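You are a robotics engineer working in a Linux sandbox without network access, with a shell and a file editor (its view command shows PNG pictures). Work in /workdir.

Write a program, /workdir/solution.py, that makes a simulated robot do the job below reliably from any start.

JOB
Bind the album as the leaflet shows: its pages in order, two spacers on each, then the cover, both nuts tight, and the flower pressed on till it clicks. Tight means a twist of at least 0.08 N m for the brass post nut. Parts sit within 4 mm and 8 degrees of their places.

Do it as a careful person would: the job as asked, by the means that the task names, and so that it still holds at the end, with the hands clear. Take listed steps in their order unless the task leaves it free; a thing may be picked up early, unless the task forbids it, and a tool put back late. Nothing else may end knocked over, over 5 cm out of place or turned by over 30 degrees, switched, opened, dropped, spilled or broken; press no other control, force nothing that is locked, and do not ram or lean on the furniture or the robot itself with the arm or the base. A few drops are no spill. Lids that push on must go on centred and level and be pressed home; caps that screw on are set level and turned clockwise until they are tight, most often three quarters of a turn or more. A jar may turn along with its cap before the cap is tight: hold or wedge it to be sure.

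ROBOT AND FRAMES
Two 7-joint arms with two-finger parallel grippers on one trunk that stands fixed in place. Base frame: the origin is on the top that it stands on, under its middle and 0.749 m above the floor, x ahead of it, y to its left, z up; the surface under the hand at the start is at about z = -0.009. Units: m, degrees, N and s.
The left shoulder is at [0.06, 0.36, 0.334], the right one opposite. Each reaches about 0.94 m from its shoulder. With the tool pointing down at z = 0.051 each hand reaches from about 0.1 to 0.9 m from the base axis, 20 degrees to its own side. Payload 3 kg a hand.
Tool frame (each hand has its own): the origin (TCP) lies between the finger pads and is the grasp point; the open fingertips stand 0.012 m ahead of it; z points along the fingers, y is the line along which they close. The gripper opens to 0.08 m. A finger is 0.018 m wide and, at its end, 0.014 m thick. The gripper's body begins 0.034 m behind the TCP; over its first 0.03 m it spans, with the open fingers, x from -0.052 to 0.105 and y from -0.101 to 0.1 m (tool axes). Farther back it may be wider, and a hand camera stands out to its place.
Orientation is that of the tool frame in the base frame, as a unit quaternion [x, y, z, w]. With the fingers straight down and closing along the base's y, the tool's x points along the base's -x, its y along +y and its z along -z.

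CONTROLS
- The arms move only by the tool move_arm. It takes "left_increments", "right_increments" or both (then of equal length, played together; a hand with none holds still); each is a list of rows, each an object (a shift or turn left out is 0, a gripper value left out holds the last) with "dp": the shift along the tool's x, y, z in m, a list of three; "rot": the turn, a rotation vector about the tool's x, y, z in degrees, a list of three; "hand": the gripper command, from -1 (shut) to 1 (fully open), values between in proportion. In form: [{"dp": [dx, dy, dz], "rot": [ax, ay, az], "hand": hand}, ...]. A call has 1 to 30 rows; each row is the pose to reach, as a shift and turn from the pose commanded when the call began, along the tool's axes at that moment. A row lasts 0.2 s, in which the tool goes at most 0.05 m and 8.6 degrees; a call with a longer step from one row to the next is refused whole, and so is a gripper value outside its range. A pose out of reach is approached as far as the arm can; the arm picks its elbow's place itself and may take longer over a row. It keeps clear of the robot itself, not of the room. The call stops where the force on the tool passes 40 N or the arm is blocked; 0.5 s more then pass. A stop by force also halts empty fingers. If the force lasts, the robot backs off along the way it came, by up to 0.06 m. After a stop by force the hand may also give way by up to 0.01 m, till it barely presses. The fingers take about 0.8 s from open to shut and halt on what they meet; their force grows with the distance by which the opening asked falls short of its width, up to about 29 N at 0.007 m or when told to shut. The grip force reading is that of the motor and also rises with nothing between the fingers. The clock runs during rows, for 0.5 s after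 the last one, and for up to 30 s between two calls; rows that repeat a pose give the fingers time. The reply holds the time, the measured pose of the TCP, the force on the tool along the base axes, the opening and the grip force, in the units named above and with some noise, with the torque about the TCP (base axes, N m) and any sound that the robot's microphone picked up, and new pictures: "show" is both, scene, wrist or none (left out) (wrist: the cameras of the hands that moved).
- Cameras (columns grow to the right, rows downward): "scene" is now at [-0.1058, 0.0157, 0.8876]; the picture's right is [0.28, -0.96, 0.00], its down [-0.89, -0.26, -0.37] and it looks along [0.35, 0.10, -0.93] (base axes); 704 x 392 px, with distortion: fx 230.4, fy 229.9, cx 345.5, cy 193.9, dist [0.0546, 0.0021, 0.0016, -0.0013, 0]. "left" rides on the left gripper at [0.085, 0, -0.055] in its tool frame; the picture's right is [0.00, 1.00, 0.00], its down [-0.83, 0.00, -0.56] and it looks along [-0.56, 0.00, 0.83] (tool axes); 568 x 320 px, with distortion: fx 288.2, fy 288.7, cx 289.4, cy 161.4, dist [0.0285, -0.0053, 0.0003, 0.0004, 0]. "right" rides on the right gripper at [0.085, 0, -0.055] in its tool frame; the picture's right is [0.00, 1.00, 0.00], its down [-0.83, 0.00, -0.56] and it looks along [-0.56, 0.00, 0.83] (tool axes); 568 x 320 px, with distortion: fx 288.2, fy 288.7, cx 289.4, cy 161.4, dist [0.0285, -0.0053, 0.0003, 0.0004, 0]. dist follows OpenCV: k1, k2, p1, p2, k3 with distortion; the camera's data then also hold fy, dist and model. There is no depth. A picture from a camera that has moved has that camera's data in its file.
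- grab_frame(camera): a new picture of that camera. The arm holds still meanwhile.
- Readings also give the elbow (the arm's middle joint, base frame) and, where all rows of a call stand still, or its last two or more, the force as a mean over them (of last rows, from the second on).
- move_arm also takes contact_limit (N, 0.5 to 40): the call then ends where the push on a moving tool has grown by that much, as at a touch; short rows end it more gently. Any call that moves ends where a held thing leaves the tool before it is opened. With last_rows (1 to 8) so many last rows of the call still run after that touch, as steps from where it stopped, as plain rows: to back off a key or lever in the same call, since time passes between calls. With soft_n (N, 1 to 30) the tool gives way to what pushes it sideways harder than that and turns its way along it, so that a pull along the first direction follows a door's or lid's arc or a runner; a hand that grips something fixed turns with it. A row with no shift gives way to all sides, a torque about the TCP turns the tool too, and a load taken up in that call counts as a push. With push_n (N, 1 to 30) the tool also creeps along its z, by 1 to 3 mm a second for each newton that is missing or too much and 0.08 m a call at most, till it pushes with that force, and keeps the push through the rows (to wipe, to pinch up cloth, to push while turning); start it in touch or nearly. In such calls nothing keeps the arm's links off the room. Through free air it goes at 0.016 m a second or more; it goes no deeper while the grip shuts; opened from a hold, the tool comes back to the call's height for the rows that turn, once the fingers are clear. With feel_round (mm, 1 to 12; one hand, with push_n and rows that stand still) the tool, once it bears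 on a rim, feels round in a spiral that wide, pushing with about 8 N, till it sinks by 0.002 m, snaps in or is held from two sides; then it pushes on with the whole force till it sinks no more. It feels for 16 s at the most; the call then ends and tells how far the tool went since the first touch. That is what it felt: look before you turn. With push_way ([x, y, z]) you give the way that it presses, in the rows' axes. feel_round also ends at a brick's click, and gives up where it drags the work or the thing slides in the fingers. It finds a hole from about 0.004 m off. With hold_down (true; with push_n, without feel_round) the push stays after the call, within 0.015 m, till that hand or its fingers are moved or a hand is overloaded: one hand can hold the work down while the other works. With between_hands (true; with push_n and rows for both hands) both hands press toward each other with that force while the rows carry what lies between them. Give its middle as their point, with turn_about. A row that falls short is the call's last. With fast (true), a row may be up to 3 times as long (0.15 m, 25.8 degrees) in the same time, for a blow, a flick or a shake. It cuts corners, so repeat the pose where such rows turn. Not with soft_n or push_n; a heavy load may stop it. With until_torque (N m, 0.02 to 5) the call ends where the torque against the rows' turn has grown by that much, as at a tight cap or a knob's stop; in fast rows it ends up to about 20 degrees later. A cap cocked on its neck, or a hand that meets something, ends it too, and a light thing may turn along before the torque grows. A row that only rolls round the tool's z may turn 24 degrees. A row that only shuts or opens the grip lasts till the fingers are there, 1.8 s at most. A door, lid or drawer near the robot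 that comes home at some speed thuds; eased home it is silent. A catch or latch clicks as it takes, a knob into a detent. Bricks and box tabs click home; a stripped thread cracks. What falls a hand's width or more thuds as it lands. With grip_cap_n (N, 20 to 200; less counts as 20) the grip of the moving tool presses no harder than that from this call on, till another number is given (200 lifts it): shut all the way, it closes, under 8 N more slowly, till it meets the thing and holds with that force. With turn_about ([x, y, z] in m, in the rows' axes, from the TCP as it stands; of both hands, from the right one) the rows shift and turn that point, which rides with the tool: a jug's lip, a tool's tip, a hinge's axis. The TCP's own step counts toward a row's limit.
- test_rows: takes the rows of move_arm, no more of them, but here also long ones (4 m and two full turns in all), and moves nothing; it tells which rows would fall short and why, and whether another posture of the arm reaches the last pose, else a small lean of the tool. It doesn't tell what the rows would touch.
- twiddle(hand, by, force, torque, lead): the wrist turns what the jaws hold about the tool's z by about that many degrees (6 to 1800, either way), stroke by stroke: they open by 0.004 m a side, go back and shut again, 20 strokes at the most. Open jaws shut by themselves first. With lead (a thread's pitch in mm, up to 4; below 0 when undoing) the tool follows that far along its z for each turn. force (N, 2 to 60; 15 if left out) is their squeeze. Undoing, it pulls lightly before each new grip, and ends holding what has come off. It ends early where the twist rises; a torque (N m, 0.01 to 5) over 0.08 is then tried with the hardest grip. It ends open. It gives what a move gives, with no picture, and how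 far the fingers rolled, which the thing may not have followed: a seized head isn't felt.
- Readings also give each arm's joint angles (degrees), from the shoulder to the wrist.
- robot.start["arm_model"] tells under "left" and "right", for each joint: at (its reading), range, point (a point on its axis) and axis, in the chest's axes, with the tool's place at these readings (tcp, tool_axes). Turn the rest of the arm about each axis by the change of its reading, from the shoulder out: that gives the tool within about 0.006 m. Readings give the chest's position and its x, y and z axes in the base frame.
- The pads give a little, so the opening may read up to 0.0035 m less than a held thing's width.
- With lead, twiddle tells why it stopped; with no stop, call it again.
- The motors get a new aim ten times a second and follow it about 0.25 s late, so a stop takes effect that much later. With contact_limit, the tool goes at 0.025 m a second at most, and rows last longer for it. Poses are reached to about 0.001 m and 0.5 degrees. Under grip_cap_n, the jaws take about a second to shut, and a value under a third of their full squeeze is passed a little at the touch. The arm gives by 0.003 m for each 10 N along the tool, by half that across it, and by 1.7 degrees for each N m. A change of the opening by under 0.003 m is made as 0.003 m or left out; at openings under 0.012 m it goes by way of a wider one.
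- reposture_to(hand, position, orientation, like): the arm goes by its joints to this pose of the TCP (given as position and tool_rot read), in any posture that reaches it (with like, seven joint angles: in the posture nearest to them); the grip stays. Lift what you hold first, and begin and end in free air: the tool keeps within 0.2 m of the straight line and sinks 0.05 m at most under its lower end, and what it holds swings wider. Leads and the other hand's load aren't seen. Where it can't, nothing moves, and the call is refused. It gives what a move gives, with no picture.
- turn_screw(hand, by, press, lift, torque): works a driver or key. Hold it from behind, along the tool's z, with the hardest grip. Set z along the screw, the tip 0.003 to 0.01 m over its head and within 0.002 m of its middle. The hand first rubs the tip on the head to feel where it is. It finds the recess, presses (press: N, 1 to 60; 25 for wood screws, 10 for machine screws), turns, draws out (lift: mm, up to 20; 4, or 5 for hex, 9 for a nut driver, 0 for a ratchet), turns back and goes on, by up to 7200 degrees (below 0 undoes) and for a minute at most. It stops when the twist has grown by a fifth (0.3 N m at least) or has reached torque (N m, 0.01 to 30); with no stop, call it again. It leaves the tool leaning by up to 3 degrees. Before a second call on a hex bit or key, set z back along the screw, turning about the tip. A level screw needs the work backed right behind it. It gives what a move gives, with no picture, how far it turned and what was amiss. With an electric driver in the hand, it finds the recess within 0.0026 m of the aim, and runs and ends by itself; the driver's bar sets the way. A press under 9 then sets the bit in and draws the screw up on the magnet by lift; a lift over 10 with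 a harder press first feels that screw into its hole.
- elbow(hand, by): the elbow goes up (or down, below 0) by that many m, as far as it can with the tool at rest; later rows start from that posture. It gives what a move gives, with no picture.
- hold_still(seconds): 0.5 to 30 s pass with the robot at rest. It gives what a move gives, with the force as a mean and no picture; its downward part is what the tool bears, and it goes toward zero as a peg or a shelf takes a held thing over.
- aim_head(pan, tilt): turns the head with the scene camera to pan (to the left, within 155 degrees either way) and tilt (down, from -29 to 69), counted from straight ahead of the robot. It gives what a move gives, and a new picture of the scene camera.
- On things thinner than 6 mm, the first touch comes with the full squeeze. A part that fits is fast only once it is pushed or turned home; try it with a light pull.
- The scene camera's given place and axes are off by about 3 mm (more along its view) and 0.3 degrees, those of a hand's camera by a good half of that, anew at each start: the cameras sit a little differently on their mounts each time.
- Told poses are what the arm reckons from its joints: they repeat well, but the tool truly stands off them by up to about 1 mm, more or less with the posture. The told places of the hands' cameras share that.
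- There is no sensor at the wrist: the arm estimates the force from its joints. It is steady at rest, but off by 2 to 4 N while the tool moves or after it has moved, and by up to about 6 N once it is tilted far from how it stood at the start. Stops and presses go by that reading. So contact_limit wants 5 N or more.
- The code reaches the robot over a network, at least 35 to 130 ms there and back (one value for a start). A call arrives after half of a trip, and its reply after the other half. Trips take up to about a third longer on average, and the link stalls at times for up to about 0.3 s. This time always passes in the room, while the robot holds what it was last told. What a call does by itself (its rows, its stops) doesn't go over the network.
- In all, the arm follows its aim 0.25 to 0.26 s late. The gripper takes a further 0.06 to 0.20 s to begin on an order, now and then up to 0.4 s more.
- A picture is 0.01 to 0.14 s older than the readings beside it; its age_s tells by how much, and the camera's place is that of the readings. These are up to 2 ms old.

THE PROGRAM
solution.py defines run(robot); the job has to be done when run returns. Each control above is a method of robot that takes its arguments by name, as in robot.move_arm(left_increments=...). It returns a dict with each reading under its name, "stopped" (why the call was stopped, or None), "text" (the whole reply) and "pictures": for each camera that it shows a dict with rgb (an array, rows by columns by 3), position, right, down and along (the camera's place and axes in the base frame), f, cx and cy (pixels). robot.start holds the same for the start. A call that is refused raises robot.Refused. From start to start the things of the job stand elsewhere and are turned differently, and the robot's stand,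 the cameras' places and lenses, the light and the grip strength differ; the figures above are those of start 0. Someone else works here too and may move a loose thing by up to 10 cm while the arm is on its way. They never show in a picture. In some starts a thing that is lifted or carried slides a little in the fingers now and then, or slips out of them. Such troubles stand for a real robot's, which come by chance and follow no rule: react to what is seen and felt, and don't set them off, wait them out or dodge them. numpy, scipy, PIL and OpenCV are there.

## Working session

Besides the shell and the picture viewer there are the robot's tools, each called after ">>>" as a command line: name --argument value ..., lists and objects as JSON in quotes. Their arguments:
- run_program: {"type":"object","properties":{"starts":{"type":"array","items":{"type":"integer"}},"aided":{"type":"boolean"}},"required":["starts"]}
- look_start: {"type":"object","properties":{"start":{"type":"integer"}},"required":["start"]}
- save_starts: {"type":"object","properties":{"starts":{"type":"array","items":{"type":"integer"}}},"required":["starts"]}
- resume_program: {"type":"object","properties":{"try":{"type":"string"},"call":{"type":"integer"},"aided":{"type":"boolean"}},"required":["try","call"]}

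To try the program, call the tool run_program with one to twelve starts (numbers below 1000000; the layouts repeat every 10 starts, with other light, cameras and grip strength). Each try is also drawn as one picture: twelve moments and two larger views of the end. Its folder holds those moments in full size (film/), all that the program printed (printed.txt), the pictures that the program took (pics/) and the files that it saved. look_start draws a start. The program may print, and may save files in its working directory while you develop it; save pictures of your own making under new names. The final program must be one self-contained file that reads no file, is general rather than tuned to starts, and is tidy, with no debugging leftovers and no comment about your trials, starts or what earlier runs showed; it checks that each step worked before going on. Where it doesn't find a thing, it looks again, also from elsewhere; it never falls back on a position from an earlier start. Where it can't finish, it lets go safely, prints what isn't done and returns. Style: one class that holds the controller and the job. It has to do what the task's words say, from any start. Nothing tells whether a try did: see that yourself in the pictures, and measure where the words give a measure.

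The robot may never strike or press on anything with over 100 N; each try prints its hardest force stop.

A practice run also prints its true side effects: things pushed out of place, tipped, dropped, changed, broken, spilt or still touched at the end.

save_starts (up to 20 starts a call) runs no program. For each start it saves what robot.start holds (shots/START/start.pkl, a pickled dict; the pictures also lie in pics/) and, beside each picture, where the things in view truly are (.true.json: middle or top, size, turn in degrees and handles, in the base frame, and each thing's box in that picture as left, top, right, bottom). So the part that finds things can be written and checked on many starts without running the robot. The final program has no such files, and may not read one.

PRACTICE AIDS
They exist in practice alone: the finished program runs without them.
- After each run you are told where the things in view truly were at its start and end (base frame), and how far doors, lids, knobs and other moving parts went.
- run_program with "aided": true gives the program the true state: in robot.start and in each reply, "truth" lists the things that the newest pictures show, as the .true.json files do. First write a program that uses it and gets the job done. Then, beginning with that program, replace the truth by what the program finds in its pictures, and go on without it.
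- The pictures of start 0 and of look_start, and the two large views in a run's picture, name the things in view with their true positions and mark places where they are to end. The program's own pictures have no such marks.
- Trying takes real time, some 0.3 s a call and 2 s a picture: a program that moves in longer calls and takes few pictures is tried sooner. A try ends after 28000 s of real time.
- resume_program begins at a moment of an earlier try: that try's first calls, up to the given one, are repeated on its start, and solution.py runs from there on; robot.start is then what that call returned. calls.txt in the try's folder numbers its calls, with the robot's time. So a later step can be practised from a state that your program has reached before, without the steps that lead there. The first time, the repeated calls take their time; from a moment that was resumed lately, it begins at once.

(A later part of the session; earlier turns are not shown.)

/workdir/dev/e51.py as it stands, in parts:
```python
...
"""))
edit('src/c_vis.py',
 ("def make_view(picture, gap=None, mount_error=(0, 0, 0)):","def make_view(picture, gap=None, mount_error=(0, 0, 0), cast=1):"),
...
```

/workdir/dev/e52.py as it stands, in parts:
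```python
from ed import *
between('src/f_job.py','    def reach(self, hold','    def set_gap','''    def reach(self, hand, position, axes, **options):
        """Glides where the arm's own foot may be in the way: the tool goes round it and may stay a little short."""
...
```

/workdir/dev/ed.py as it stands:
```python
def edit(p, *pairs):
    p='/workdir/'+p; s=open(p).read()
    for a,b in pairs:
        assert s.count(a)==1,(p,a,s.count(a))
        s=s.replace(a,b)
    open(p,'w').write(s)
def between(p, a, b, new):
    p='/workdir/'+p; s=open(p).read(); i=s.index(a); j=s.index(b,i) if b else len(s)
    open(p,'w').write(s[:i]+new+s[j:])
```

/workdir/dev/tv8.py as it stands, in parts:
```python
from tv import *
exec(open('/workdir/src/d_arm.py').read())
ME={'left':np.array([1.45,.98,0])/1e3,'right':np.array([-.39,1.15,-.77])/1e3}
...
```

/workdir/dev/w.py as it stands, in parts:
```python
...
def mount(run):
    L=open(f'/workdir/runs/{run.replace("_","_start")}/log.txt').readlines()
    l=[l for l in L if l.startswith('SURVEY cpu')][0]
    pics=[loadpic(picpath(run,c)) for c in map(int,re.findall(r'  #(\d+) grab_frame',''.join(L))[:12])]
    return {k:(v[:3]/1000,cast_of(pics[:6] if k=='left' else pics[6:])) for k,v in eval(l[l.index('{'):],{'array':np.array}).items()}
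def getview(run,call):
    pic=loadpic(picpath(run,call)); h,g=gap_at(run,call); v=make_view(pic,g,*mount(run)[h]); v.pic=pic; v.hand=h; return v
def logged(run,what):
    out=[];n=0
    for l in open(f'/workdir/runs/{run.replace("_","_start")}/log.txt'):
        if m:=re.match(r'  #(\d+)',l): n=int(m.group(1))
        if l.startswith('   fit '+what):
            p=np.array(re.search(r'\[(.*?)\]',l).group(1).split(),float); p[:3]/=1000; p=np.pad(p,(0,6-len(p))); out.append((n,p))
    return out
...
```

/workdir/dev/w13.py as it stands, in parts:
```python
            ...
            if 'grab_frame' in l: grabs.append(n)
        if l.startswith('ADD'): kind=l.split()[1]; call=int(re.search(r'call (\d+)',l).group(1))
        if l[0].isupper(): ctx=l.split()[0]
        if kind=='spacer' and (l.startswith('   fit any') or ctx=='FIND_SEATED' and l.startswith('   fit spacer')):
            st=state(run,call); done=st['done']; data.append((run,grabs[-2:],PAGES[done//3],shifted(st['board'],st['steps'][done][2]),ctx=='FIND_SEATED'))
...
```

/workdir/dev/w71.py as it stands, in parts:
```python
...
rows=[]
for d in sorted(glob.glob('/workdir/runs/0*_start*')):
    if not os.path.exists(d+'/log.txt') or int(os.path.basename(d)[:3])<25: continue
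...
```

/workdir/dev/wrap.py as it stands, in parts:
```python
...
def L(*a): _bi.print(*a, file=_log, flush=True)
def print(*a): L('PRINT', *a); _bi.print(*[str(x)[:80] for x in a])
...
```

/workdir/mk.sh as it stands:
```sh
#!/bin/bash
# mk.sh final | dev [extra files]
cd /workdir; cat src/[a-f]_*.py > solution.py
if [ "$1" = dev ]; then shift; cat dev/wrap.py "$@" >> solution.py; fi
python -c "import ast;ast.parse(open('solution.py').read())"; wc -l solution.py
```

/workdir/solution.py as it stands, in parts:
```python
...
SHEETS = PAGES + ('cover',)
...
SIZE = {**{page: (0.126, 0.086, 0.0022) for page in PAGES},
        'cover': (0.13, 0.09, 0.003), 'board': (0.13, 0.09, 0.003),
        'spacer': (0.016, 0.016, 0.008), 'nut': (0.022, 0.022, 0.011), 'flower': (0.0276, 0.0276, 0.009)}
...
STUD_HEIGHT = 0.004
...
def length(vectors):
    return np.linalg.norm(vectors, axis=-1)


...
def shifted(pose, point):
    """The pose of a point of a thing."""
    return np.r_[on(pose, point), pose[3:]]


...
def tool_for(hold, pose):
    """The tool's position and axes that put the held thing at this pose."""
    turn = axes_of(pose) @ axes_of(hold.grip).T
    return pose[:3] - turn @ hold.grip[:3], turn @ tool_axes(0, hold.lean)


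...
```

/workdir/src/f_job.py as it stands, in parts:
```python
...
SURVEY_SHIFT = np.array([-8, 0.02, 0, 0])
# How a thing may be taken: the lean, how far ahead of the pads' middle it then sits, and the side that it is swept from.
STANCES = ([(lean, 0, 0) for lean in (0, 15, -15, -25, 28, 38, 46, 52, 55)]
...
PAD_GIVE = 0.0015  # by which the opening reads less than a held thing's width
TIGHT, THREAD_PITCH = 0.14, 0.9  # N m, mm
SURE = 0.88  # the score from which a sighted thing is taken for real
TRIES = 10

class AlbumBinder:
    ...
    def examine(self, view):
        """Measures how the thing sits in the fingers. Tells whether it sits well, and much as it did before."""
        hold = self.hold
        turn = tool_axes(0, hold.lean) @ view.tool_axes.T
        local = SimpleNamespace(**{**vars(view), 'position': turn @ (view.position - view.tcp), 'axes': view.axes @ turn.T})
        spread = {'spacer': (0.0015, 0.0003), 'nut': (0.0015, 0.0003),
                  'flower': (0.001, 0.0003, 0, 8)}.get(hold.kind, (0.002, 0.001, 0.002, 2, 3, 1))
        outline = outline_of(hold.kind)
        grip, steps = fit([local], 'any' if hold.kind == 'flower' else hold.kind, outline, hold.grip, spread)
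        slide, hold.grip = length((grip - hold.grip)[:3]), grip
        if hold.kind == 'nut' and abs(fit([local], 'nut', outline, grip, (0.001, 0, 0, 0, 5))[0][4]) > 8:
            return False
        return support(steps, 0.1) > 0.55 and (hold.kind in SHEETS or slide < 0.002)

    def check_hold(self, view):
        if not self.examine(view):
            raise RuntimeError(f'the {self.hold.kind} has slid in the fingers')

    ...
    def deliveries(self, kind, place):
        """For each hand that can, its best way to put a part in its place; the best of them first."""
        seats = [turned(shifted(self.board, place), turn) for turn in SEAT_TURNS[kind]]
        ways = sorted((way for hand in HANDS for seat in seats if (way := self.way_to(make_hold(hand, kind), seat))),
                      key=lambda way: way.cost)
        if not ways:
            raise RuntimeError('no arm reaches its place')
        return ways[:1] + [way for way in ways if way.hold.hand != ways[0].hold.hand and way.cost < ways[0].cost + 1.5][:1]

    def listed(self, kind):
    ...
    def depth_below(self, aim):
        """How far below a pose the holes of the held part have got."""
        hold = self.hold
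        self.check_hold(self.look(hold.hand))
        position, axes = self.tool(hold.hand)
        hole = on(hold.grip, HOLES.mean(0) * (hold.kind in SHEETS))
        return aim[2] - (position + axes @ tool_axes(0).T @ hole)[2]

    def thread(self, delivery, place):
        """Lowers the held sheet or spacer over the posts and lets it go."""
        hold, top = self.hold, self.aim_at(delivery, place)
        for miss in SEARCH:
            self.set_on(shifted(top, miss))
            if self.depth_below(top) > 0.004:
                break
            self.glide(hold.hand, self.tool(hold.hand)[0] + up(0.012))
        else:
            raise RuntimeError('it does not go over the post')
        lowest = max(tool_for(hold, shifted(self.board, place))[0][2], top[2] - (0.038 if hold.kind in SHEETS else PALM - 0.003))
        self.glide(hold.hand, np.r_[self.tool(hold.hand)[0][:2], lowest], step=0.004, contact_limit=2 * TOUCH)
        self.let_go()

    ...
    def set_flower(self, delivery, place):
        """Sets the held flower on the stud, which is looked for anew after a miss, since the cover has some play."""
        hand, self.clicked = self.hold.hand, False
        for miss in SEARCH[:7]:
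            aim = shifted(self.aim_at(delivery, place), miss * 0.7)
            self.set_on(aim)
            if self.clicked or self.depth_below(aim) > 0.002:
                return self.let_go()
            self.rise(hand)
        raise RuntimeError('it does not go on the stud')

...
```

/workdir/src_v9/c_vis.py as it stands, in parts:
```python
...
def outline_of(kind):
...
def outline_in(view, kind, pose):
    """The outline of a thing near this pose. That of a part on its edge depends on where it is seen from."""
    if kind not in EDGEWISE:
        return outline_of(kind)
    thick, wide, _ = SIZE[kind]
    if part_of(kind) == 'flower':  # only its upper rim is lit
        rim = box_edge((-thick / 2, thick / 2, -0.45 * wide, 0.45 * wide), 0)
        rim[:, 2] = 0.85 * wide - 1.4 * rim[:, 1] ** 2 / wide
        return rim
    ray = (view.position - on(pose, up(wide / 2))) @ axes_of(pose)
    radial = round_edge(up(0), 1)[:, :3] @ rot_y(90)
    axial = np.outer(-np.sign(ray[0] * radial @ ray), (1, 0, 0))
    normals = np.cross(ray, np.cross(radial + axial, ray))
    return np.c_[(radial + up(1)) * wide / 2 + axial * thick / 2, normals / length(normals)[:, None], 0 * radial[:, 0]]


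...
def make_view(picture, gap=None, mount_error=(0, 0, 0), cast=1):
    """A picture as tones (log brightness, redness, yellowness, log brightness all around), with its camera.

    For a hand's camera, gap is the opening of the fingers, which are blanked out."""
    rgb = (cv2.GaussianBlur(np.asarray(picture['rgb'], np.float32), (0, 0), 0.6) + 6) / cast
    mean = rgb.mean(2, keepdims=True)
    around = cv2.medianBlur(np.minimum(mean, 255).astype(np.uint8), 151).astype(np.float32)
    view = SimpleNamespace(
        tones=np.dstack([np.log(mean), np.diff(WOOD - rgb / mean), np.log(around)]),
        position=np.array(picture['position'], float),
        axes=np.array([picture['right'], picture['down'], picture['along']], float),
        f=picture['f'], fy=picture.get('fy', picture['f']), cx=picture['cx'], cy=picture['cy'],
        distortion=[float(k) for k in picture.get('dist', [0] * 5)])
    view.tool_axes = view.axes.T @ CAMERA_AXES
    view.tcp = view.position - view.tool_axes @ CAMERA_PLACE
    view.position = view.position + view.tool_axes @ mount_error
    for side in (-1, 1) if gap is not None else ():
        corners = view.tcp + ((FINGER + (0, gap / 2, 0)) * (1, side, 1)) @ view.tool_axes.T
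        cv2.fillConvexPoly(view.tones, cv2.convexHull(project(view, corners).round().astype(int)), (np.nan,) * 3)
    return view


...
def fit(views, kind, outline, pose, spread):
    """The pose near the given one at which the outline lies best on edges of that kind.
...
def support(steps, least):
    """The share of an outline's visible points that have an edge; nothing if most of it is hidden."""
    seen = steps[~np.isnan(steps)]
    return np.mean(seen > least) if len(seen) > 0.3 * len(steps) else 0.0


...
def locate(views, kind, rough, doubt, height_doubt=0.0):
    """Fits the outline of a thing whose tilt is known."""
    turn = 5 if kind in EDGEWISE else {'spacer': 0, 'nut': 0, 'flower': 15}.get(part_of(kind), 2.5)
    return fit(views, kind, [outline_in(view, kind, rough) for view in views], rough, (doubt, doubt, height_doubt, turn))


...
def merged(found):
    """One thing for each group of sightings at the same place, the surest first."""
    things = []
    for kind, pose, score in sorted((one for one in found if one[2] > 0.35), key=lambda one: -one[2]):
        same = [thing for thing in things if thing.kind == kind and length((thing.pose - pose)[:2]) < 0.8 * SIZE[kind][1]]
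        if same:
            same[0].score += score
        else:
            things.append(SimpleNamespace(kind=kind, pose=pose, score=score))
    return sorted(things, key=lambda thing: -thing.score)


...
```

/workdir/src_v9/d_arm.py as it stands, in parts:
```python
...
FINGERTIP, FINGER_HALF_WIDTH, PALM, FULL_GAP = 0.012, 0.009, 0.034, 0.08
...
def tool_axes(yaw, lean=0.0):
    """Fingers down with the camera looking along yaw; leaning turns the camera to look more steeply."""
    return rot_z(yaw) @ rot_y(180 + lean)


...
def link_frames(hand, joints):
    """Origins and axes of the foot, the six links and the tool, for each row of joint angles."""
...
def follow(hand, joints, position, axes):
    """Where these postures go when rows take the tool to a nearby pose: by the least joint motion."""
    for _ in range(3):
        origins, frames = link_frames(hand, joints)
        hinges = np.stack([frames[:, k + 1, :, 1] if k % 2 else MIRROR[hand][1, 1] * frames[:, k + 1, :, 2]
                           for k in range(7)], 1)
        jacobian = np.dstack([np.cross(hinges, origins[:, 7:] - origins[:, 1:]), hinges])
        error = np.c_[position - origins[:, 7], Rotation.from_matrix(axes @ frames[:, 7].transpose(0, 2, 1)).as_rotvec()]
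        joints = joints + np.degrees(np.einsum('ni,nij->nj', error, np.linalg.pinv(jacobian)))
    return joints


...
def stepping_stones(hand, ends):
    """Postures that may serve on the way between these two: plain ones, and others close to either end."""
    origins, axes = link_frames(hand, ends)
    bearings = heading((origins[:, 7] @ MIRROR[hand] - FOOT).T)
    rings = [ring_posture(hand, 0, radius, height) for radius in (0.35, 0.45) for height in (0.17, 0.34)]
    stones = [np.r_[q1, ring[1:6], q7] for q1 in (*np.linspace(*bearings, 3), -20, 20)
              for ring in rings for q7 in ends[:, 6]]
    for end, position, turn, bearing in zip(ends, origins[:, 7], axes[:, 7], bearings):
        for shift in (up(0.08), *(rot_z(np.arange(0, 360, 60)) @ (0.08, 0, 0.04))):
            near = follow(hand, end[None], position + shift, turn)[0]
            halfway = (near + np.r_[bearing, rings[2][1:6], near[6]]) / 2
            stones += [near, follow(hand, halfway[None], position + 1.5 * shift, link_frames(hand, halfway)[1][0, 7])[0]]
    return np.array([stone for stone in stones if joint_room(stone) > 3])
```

View /workdir/v/a.png

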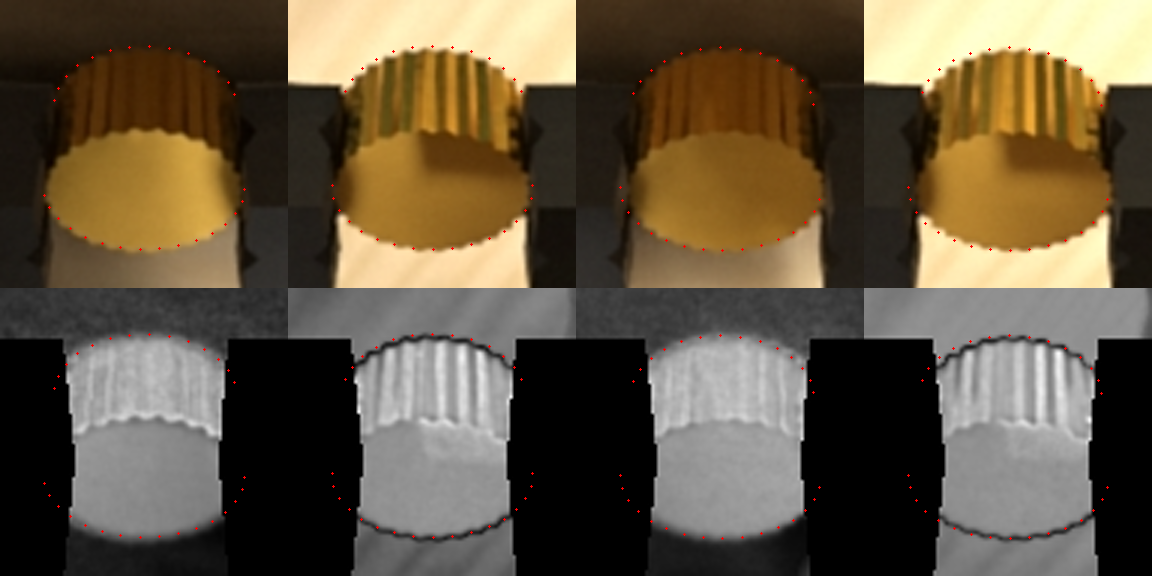

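```bash
cd /workdir && python - <<'E'
import sys; sys.path.insert(0,'dev')
from ed import *
edit('src/c_vis.py',("corners).round().astype(int)), (np.nan,) * 3)","corners).round().astype(int)), (np.nan,) * 4)"))
E
cd dev && cat > w73.py <<'E'
from w import *
import os
def nums(l): return np.array(re.search(r'\[(.*?)\]',l).group(1).split(),float)
res=[]
for d in sorted(glob.glob('/workdir/runs/0*_start*')):
    if not os.path.exists(d+'/log.txt') or int(os.path.basename(d)[:3]) not in (29,31,37,48): continue
    run=os.path.basename(d).replace('_start','_'); L=open(d+'/log.txt').readlines(); out=[]
    for k,l in enumerate(L):
        if l.startswith('EXAMINE') and L[k+1].startswith('   fit nut'):
            c=int(re.search(r'call (\d+)',l).group(1)); f=L[k+1]; prior=nums(f)-nums(f[f.index(' d '):]); prior[:3]/=1000
            try: v=getview(run,c)
            except Exception as e: continue
            turn=tool_axes(0)@v.tool_axes.T
            local=SimpleNamespace(**{**vars(v),'position':turn@(v.position-v.tcp),'axes':v.axes@turn.T})
            o=outline_of('nut'); r=[]
            for kind in ('nut','any'):
                g,s=fit([local],kind,o,prior,(.0015,.0003)); t=fit([local],kind,o,g,(.001,0,0,0,5))[0][4]
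                r+=[g[0]*1000,g[1]*1000,support(s,.1),t]
            res.append((run,c,abs(prior[0])<2e-5 and abs(prior[1])<2e-5,r))
pickle.dump(res,open('nut.pkl','wb'))
R=np.array([r[3] for r in res]); print(len(R),'mean',R.mean(0),'sd',R.std(0))
D=np.array([np.subtract(b[3],a[3]) for a,b in zip(res,res[1:]) if a[0]==b[0] and a[2] and not b[2]]); print(len(D),'median abs change',np.median(abs(D),0),'p90',np.percentile(abs(D),90,axis=0))
for i,(run,c,first,r) in enumerate(res):
    if min(r[2],r[6])<.75 or max(abs(r[3]),abs(r[7]))>6 or abs(r[0]-r[4])>.8: print(run,c,'first' if first else 'then ',np.round(r,2), '' if first else np.round(res[i-1][3],1)[[0,4]])
E
OMP_NUM_THREADS=1 timeout 570 python w73.py
```

```text
195 mean [0.204 0.075 0.963 0.057 0.224 0.022 0.995 0.759] sd [0.868 0.384 0.116 3.383 0.785 0.252 0.039 1.762]
92 median abs change [0.453 0.349 0.    4.158 0.233 0.198 0.    1.853] p90 [1.267 0.834 0.351 8.9   0.527 0.554 0.    3.947]
029_73 711 first [ 0.07 -0.33  0.94 -5.1  -0.75 -0.1   1.    1.4 ] 
029_79 892 then  [ 0.26 -0.11  0.67  6.3  -0.25 -0.06  1.    5.17] [0.3 0. ]
029_79 951 then  [-0.81 -1.14  0.88  6.   -0.95 -0.41  1.    5.32] [-0.4 -0.7]
029_84 867 then  [0.83 0.22 0.65 5.37 0.05 0.28 1.   1.71] [0.8 0.5]
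029_84 924 first [ 1.1   0.32  1.   -7.36  0.48 -0.41  1.   -1.45] 
029_98 907 first [ 1.03  0.43  1.   -6.22  0.05 -0.    1.    0.4 ] 
031_101 785 then  [-0.7  -0.04  0.56  9.05 -3.44  0.28  0.75  7.88] [0.1 0.1]
031_102 898 then  [-0.56 -0.18  0.94 -1.79  0.29 -0.05  0.94 -3.51] [-0.2  0.3]
031_104 682 first [ 0.66  0.02  1.   -5.14 -0.27  0.03  1.    0.1 ] 
031_104 743 first [ 1.53  0.18  1.   -7.25  0.85 -0.41  1.   -0.9 ] 
031_105 770 first [ 1.29  0.22  1.   -8.4   0.56 -0.38  1.   -0.6 ] 
031_114 701 first [ 0.52 -0.1   1.   -5.28 -0.4  -0.22  1.   -0.55] 
031_114 929 first [-1.85 -0.13  0.94 -5.76 -0.8  -0.21  1.   -2.06] 
037_121 709 first [ 0.96  0.08  0.88 -5.44  0.09 -0.05  1.   -0.42] 
037_122 695 then  [ 0.47 -0.24  0.94 -2.91  1.3  -0.14  1.   -2.18] [1.1 1.3]
037_124 692 first [ 1.23 -0.56  1.   -0.41  0.38 -0.11  1.   -1.13] 
037_124 755 first [-2.    0.43  1.   -6.56 -1.25 -0.37  1.   -1.15] 
037_128 852 then  [-3.85 -0.07  0.19  9.69 -2.35 -0.32  0.53  8.22] [1.1 0.4]
037_128 935 first [ 1.2   0.34  1.   -5.79  0.36  0.1   1.   -0.21] 
048_123 737 then  [ 2.11 -0.19  0.53  4.84  1.01 -0.24  1.    2.06] [0.1 0.7]
048_123 761 then  [ 2.05 -0.09  0.53  5.06  0.91 -0.05  1.    2.11] [1.2 0.9]
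048_123 785 then  [ 2.11 -0.43  0.53  5.5   0.99 -0.62  1.    2.61] [0.5 1. ]
048_123 811 then  [ 2.22  0.14  0.44  6.69  1.01 -0.89  1.    2.76] [0.7 0.9]
048_123 836 then  [ 0.39  0.09  0.5   6.27 -0.76  0.    1.    3.7 ] [-0.5 -0.8]
048_123 861 then  [ 0.47  0.75  0.62  5.07  0.96 -0.49  1.    2.48] [0.9 1. ]
048_220 880 first [ 0.05 -0.08  1.   -6.01 -0.76 -0.15  1.   -1.09] 
048_280 694 then  [-1.97 -0.89  0.71  5.56 -1.35  0.43  1.    4.96] [1.  0.5]
048_288 682 then  [ 1.36 -0.19  0.71  5.43  1.36 -0.07  1.    3.77] [0.8 1. ]
048_288 746 then  [ 1.72  0.2   0.61  6.62  0.95 -0.1   0.94  3.43] [0.3 0.7]
048_293 784 first [-0.17  0.68  1.   -6.94 -0.71  0.02  1.    0.15] 
048_294 685 first [ 1.7   0.22  0.94 -1.05  0.69  0.05  1.   -0.05] 
```

```bash
cd /workdir/dev && cat > w74.py <<'E'
from w import *
import os
def nums(l): return np.array(re.search(r'\[(.*?)\]',l).group(1).split(),float)
res=[]
for d in sorted(glob.glob('/workdir/runs/0*_start*')):
    if not os.path.exists(d+'/log.txt') or int(os.path.basename(d)[:3]) not in (37,48): continue
    run=os.path.basename(d).replace('_start','_'); L=open(d+'/log.txt').readlines(); out=[]
    for k,l in enumerate(L):
        if l.startswith('EXAMINE') and L[k+1].startswith('   fit spacer'):
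            c=int(re.search(r'call (\d+)',l).group(1)); f=L[k+1]; prior=nums(f)-nums(f[f.index(' d '):]); prior[:3]/=1000
            try: v=getview(run,c)
            except Exception as e: continue
            turn=tool_axes(0)@v.tool_axes.T
            local=SimpleNamespace(**{**vars(v),'position':turn@(v.position-v.tcp),'axes':v.axes@turn.T})
            o=outline_of('spacer'); r=[]
            for kind in ('spacer','any'):
                g,s=fit([local],kind,o,prior,(.0015,.0003))
                r+=[g[0]*1000,g[1]*1000,support(s,.1)]
            res.append((run,c,abs(prior[0])<2e-5 and abs(prior[1])<2e-5,r))
R=np.array([r[3] for r in res]); print(len(R),'mean',R.mean(0),'sd',R.std(0))
D=np.array([np.subtract(b[3],a[3]) for a,b in zip(res,res[1:]) if a[0]==b[0] and a[2] and not b[2]]); print(len(D),'median abs change',np.median(abs(D),0),'p90',np.percentile(abs(D),90,axis=0))
for i,(run,c,first,r) in enumerate(res):
    if min(r[2],r[5])<.7 or abs(r[0]-r[3])>1: print(run,c,'first' if first else 'then ',np.round(r,2), '' if first else np.round(res[i-1][3],1)[[0,3]])
E
OMP_NUM_THREADS=1 timeout 570 python w74.py; cd ..; grep -h "Trouble" runs/0{29,31,37,48}_*/printed.txt | sed 's/.*: //' | sort | uniq -c | sort -rn
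```

```text
764 mean [ 0.25  -0.019  0.981  0.281 -0.007  0.998] sd [0.769 0.284 0.07  0.666 0.164 0.018]
231 median abs change [0.082 0.159 0.    0.063 0.099 0.   ] p90 [0.256 0.464 0.    0.157 0.268 0.   ]
037_122 56 first [ 0.86  0.19  0.5   0.22 -0.01  1.  ] 
037_122 525 then  [ 0.82 -0.55  0.6   0.47  0.12  1.  ] [0.4 0.5]
037_123 645 then  [-0.78 -1.1   0.69 -1.05  0.26  1.  ] [-0.9 -1.1]
037_128 202 first [ 0.79 -0.3   0.6   0.67 -0.    1.  ] 
037_132 537 then  [ 0.16  0.65  0.67 -0.03  0.11  1.  ] [-0.2 -0.1]
037_132 587 then  [ 1.53  0.46  0.69  1.5  -0.08  1.  ] [1.5 1.6]
037_132 593 then  [ 1.92  0.62  0.69  1.54 -0.13  1.  ] [1.5 1.5]
037_136 670 then  [-0.27 -0.95  0.6  -0.69 -0.23  1.  ] [-0.7 -0.7]
048_123 573 then  [ 1.1  -0.22  0.67  1.15  0.11  1.  ] [1.1 1.2]
048_126 371 first [-4.09  0.38  0.8   1.43  0.06  1.  ] 
048_126 618 then  [ 1.13 -0.9   0.64  0.72  0.    1.  ] [0.7 0.7]
048_127 477 first [-5.05  0.1   0.75  0.63 -0.09  1.  ] 
048_136 357 first [-5.65 -1.15  0.88  0.85  0.31  1.  ] 
048_136 757 then  [ 0.04  0.66  0.64  0.32 -0.19  1.  ] [0.1 0.2]
048_136 769 then  [ 0.5  -0.82  0.69  0.42  0.35  1.  ] [0.5 0.3]
048_136 781 then  [ 0.73 -0.64  0.67  0.39  0.27  1.  ] [0.9 0.4]
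048_220 741 then  [ 1.36 -0.05  0.64  1.13  0.39  1.  ] [0.9 0.7]
048_280 90 first [-4.1  -1.12  0.81  0.28 -0.02  1.  ] 
048_280 593 then  [ 0.61 -0.58  0.67  0.41  0.33  1.  ] [0.3 0.4]
048_293 690 then  [ 0.39  0.9   0.67  0.05 -0.08  1.  ] [0.2 0.2]
048_293 696 then  [ 0.48  0.81  0.67 -0.02  0.05  1.  ] [0.4 0.1]
048_311 55 first [-3.03  2.67  0.62  1.48  0.38  1.  ] 
048_311 195 first [ 0.91 -0.45  1.    0.63 -0.13  0.57] 
048_311 647 then  [ 0.13 -0.4   0.67 -0.27  0.05  1.  ] [0.1 0. ]
     38 no spacer is within reach
     10 the left arm was stopped on its way
     10 no yellow is within reach
     10 no nut is within reach
      8 the nut has slid in the fingers
      8 the fingers met something above
      6 the yellow slipped out of the fingers
      6 the fingers did not get the spa
      5 the yellow is no longer where it was
      5 the spacer is no longer where it w
      5 the left arm was stopped on its
      4 the spacer is no longer where it 
      4 the pink is no longer where it was
      4 it is not in its place
      3 the upturned nut is no longer where it was
      3 the spacer slipped out of the fin
      3 the spacer has slid in the finge
      3 the spacer has slid in the fing
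      3 the pink slipped out of the fingers
      3 the nut slipped out of the fingers
      3 the flower has slid in the fingers
      2 the spacer slipped out of the fi
      2 the spacer is no longer where it
      2 the spacer has slid in the fingers
      2 the orange slipped out of the fingers
      2 the green slipped out of the fingers
      2 the green is no longer where it was
      2 the flower slipped out of the fingers
      2 the blue slipped out of the fingers
      2 it does not go on the stud
      1 the spacer slipped out of the fingers
      1 the spacer slipped out of the fing
      1 the spacer is no longer where it was
      1 the fingers met something above the nut
      1 the fingers did not get the yellow
      1 the fingers did not get the spac
      1 the fingers did not get the edg
      1 the edgewise spacer is no longe
      1 the edgewise nut is no longer where it was
      1 the blue is no longer where it was
      1 it has not clicked
```

```bash
cd /workdir && grep -n "np.nan,) \*" src/c_vis.py && python - <<'E'
import sys; sys.path.insert(0,'dev')
from ed import *
between('src/f_job.py',"        local = SimpleNamespace(**{**vars(view)","    def check_hold",'''        local = SimpleNamespace(**vars(view))
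        local.position, local.axes = turn @ (view.position - view.tcp), view.axes @ turn.T
        spread = {'spacer': (0.0015, 0.0003), 'nut': (0.0015, 0.0003),
                  'flower': (0.001, 0.0003, 0, 8)}.get(hold.kind, (0.002, 0.001, 0.002, 2, 3, 1))
        outline = outline_of(hold.kind)
        grip, steps = fit([local], hold.kind if hold.kind in SHEETS else 'any', outline, hold.grip, spread)
        slide, hold.grip = length((grip - hold.grip)[:3]), grip
        if hold.kind == 'nut' and abs(fit([local], 'any', outline, grip, (0.001, 0, 0, 0, 5))[0][4]) > NUT_TILT:
            return False
        return support(steps, 0.1) > 0.55 and (hold.kind in SHEETS or slide < 0.002)

''')
edit('src/f_job.py',
 ("TIGHT, THREAD_PITCH = 0.14, 0.9  # N m, mm\n","TIGHT, THREAD_PITCH = 0.14, 0.9  # N m, mm\nNUT_TILT = 7  # in the fingers, from which a nut is taken anew\n"),
 ("self.depth_below(aim) > 0.002:","self.depth_below(aim) > 0.7 * STUD_HEIGHT:"),
 ("# How a thing may be taken: the lean, how far ahead of the pads' middle it then sits, and the side that it is swept from.",
  "# How a thing may be taken: the lean, how far ahead of the pads' middle it sits, and the side that it is swept from."),
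 ("""        lowest = max(tool_for(hold, shifted(self.board, place))[0][2], top[2] - (0.038 if hold.kind in SHEETS else PALM - 0.003))
""","""        palm_over_posts = top[2] - (0.038 if hold.kind in SHEETS else PALM - 0.003)
        lowest = max(tool_for(hold, shifted(self.board, place))[0][2], palm_over_posts)
"""),
 ("""        return ways[:1] + [way for way in ways if way.hold.hand != ways[0].hold.hand and way.cost < ways[0].cost + 1.5][:1]
""","""        best = ways[0]
        return [best] + [way for way in ways if way.hold.hand != best.hold.hand and way.cost < best.cost + 1.5][:1]
"""))
edit('src/c_vis.py',
 ("""    return fit(views, kind, [outline_in(view, kind, rough) for view in views], rough, (doubt, doubt, height_doubt, turn))
""","""    outlines = [outline_in(view, kind, rough) for view in views]
    return fit(views, kind, outlines, rough, (doubt, doubt, height_doubt, turn))
"""),
 ("""        same = [thing for thing in things if thing.kind == kind and length((thing.pose - pose)[:2]) < 0.8 * SIZE[kind][1]]
""","""        same = [one for one in things if one.kind == kind and length((one.pose - pose)[:2]) < 0.8 * SIZE[kind][1]]
"""))
edit('src/d_arm.py',
 ("""        error = np.c_[position - origins[:, 7], Rotation.from_matrix(axes @ frames[:, 7].transpose(0, 2, 1)).as_rotvec()]
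""","""        turn = Rotation.from_matrix(axes @ frames[:, 7].transpose(0, 2, 1))
        error = np.c_[position - origins[:, 7], turn.as_rotvec()]
"""),
 ("""            stones += [near, follow(hand, halfway[None], position + 1.5 * shift, link_frames(hand, halfway)[1][0, 7])[0]]
""","""            halfway_turn = link_frames(hand, halfway)[1][0, 7]
            stones += [near, follow(hand, halfway[None], position + 1.5 * shift, halfway_turn)[0]]
"""))
E
awk 'length > 120 {print FILENAME": "FNR": "length}' src/*.py; ./mk.sh final; python -m pyflakes solution.py 2>&1 | head; cd dev && OMP_NUM_THREADS=1 timeout 400 python mock.py 3 | tail -5
```

```text
103:    return cv2.remap(image, project(view, points), None, cv2.INTER_LINEAR, borderValue=(np.nan,) * 4)
124:        cv2.fillConvexPoly(view.tones, cv2.convexHull(project(view, corners).round().astype(int)), (np.nan,) * 4)
1605 solution.py
python3.13: No module named pyflakes
The album is bound.
L 3 cpu 70 rep 123 pin:l(0.0) > pin:r(0.0) spa:r(0.0) spa:r(0.0) yel:l/28(0.3) > yel:r(0.0) spa:r(3.2) spa:r(0.0) gre:r(0.0) spa:r(1.4) spa:r(1.5) blu:l330(0.0) > blu:r(0.4) spa:r(3.1) spa:l/46(0.9) > spa:r(0.1) ora:l270(0.0) > ora:r(0.2) spa:r/-15(0.8) > spa:r(0.1) spa:l/52(3.6) > spa:r(0.1) cov:r(0.0) nut:l(0.0) [  11   -1    0  170    0   11 -110] [  11    0    0  170    0   10 -110] nut:l(0.0) > nut:r(0.0) [ 33  61  49  83 -50  59  34] [ 33  61  49  83 -50  59  34] flo:l/-25(1.1) > flo:r(0.0)
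```

```bash
cd /workdir && cp -r src src_v10 && ./mk.sh final && grep -n "open(\|pickle\|truth" solution.py; tail -4 solution.py
```

```text
1605 solution.py


def run(robot):
    AlbumBinder(robot).bind()
```

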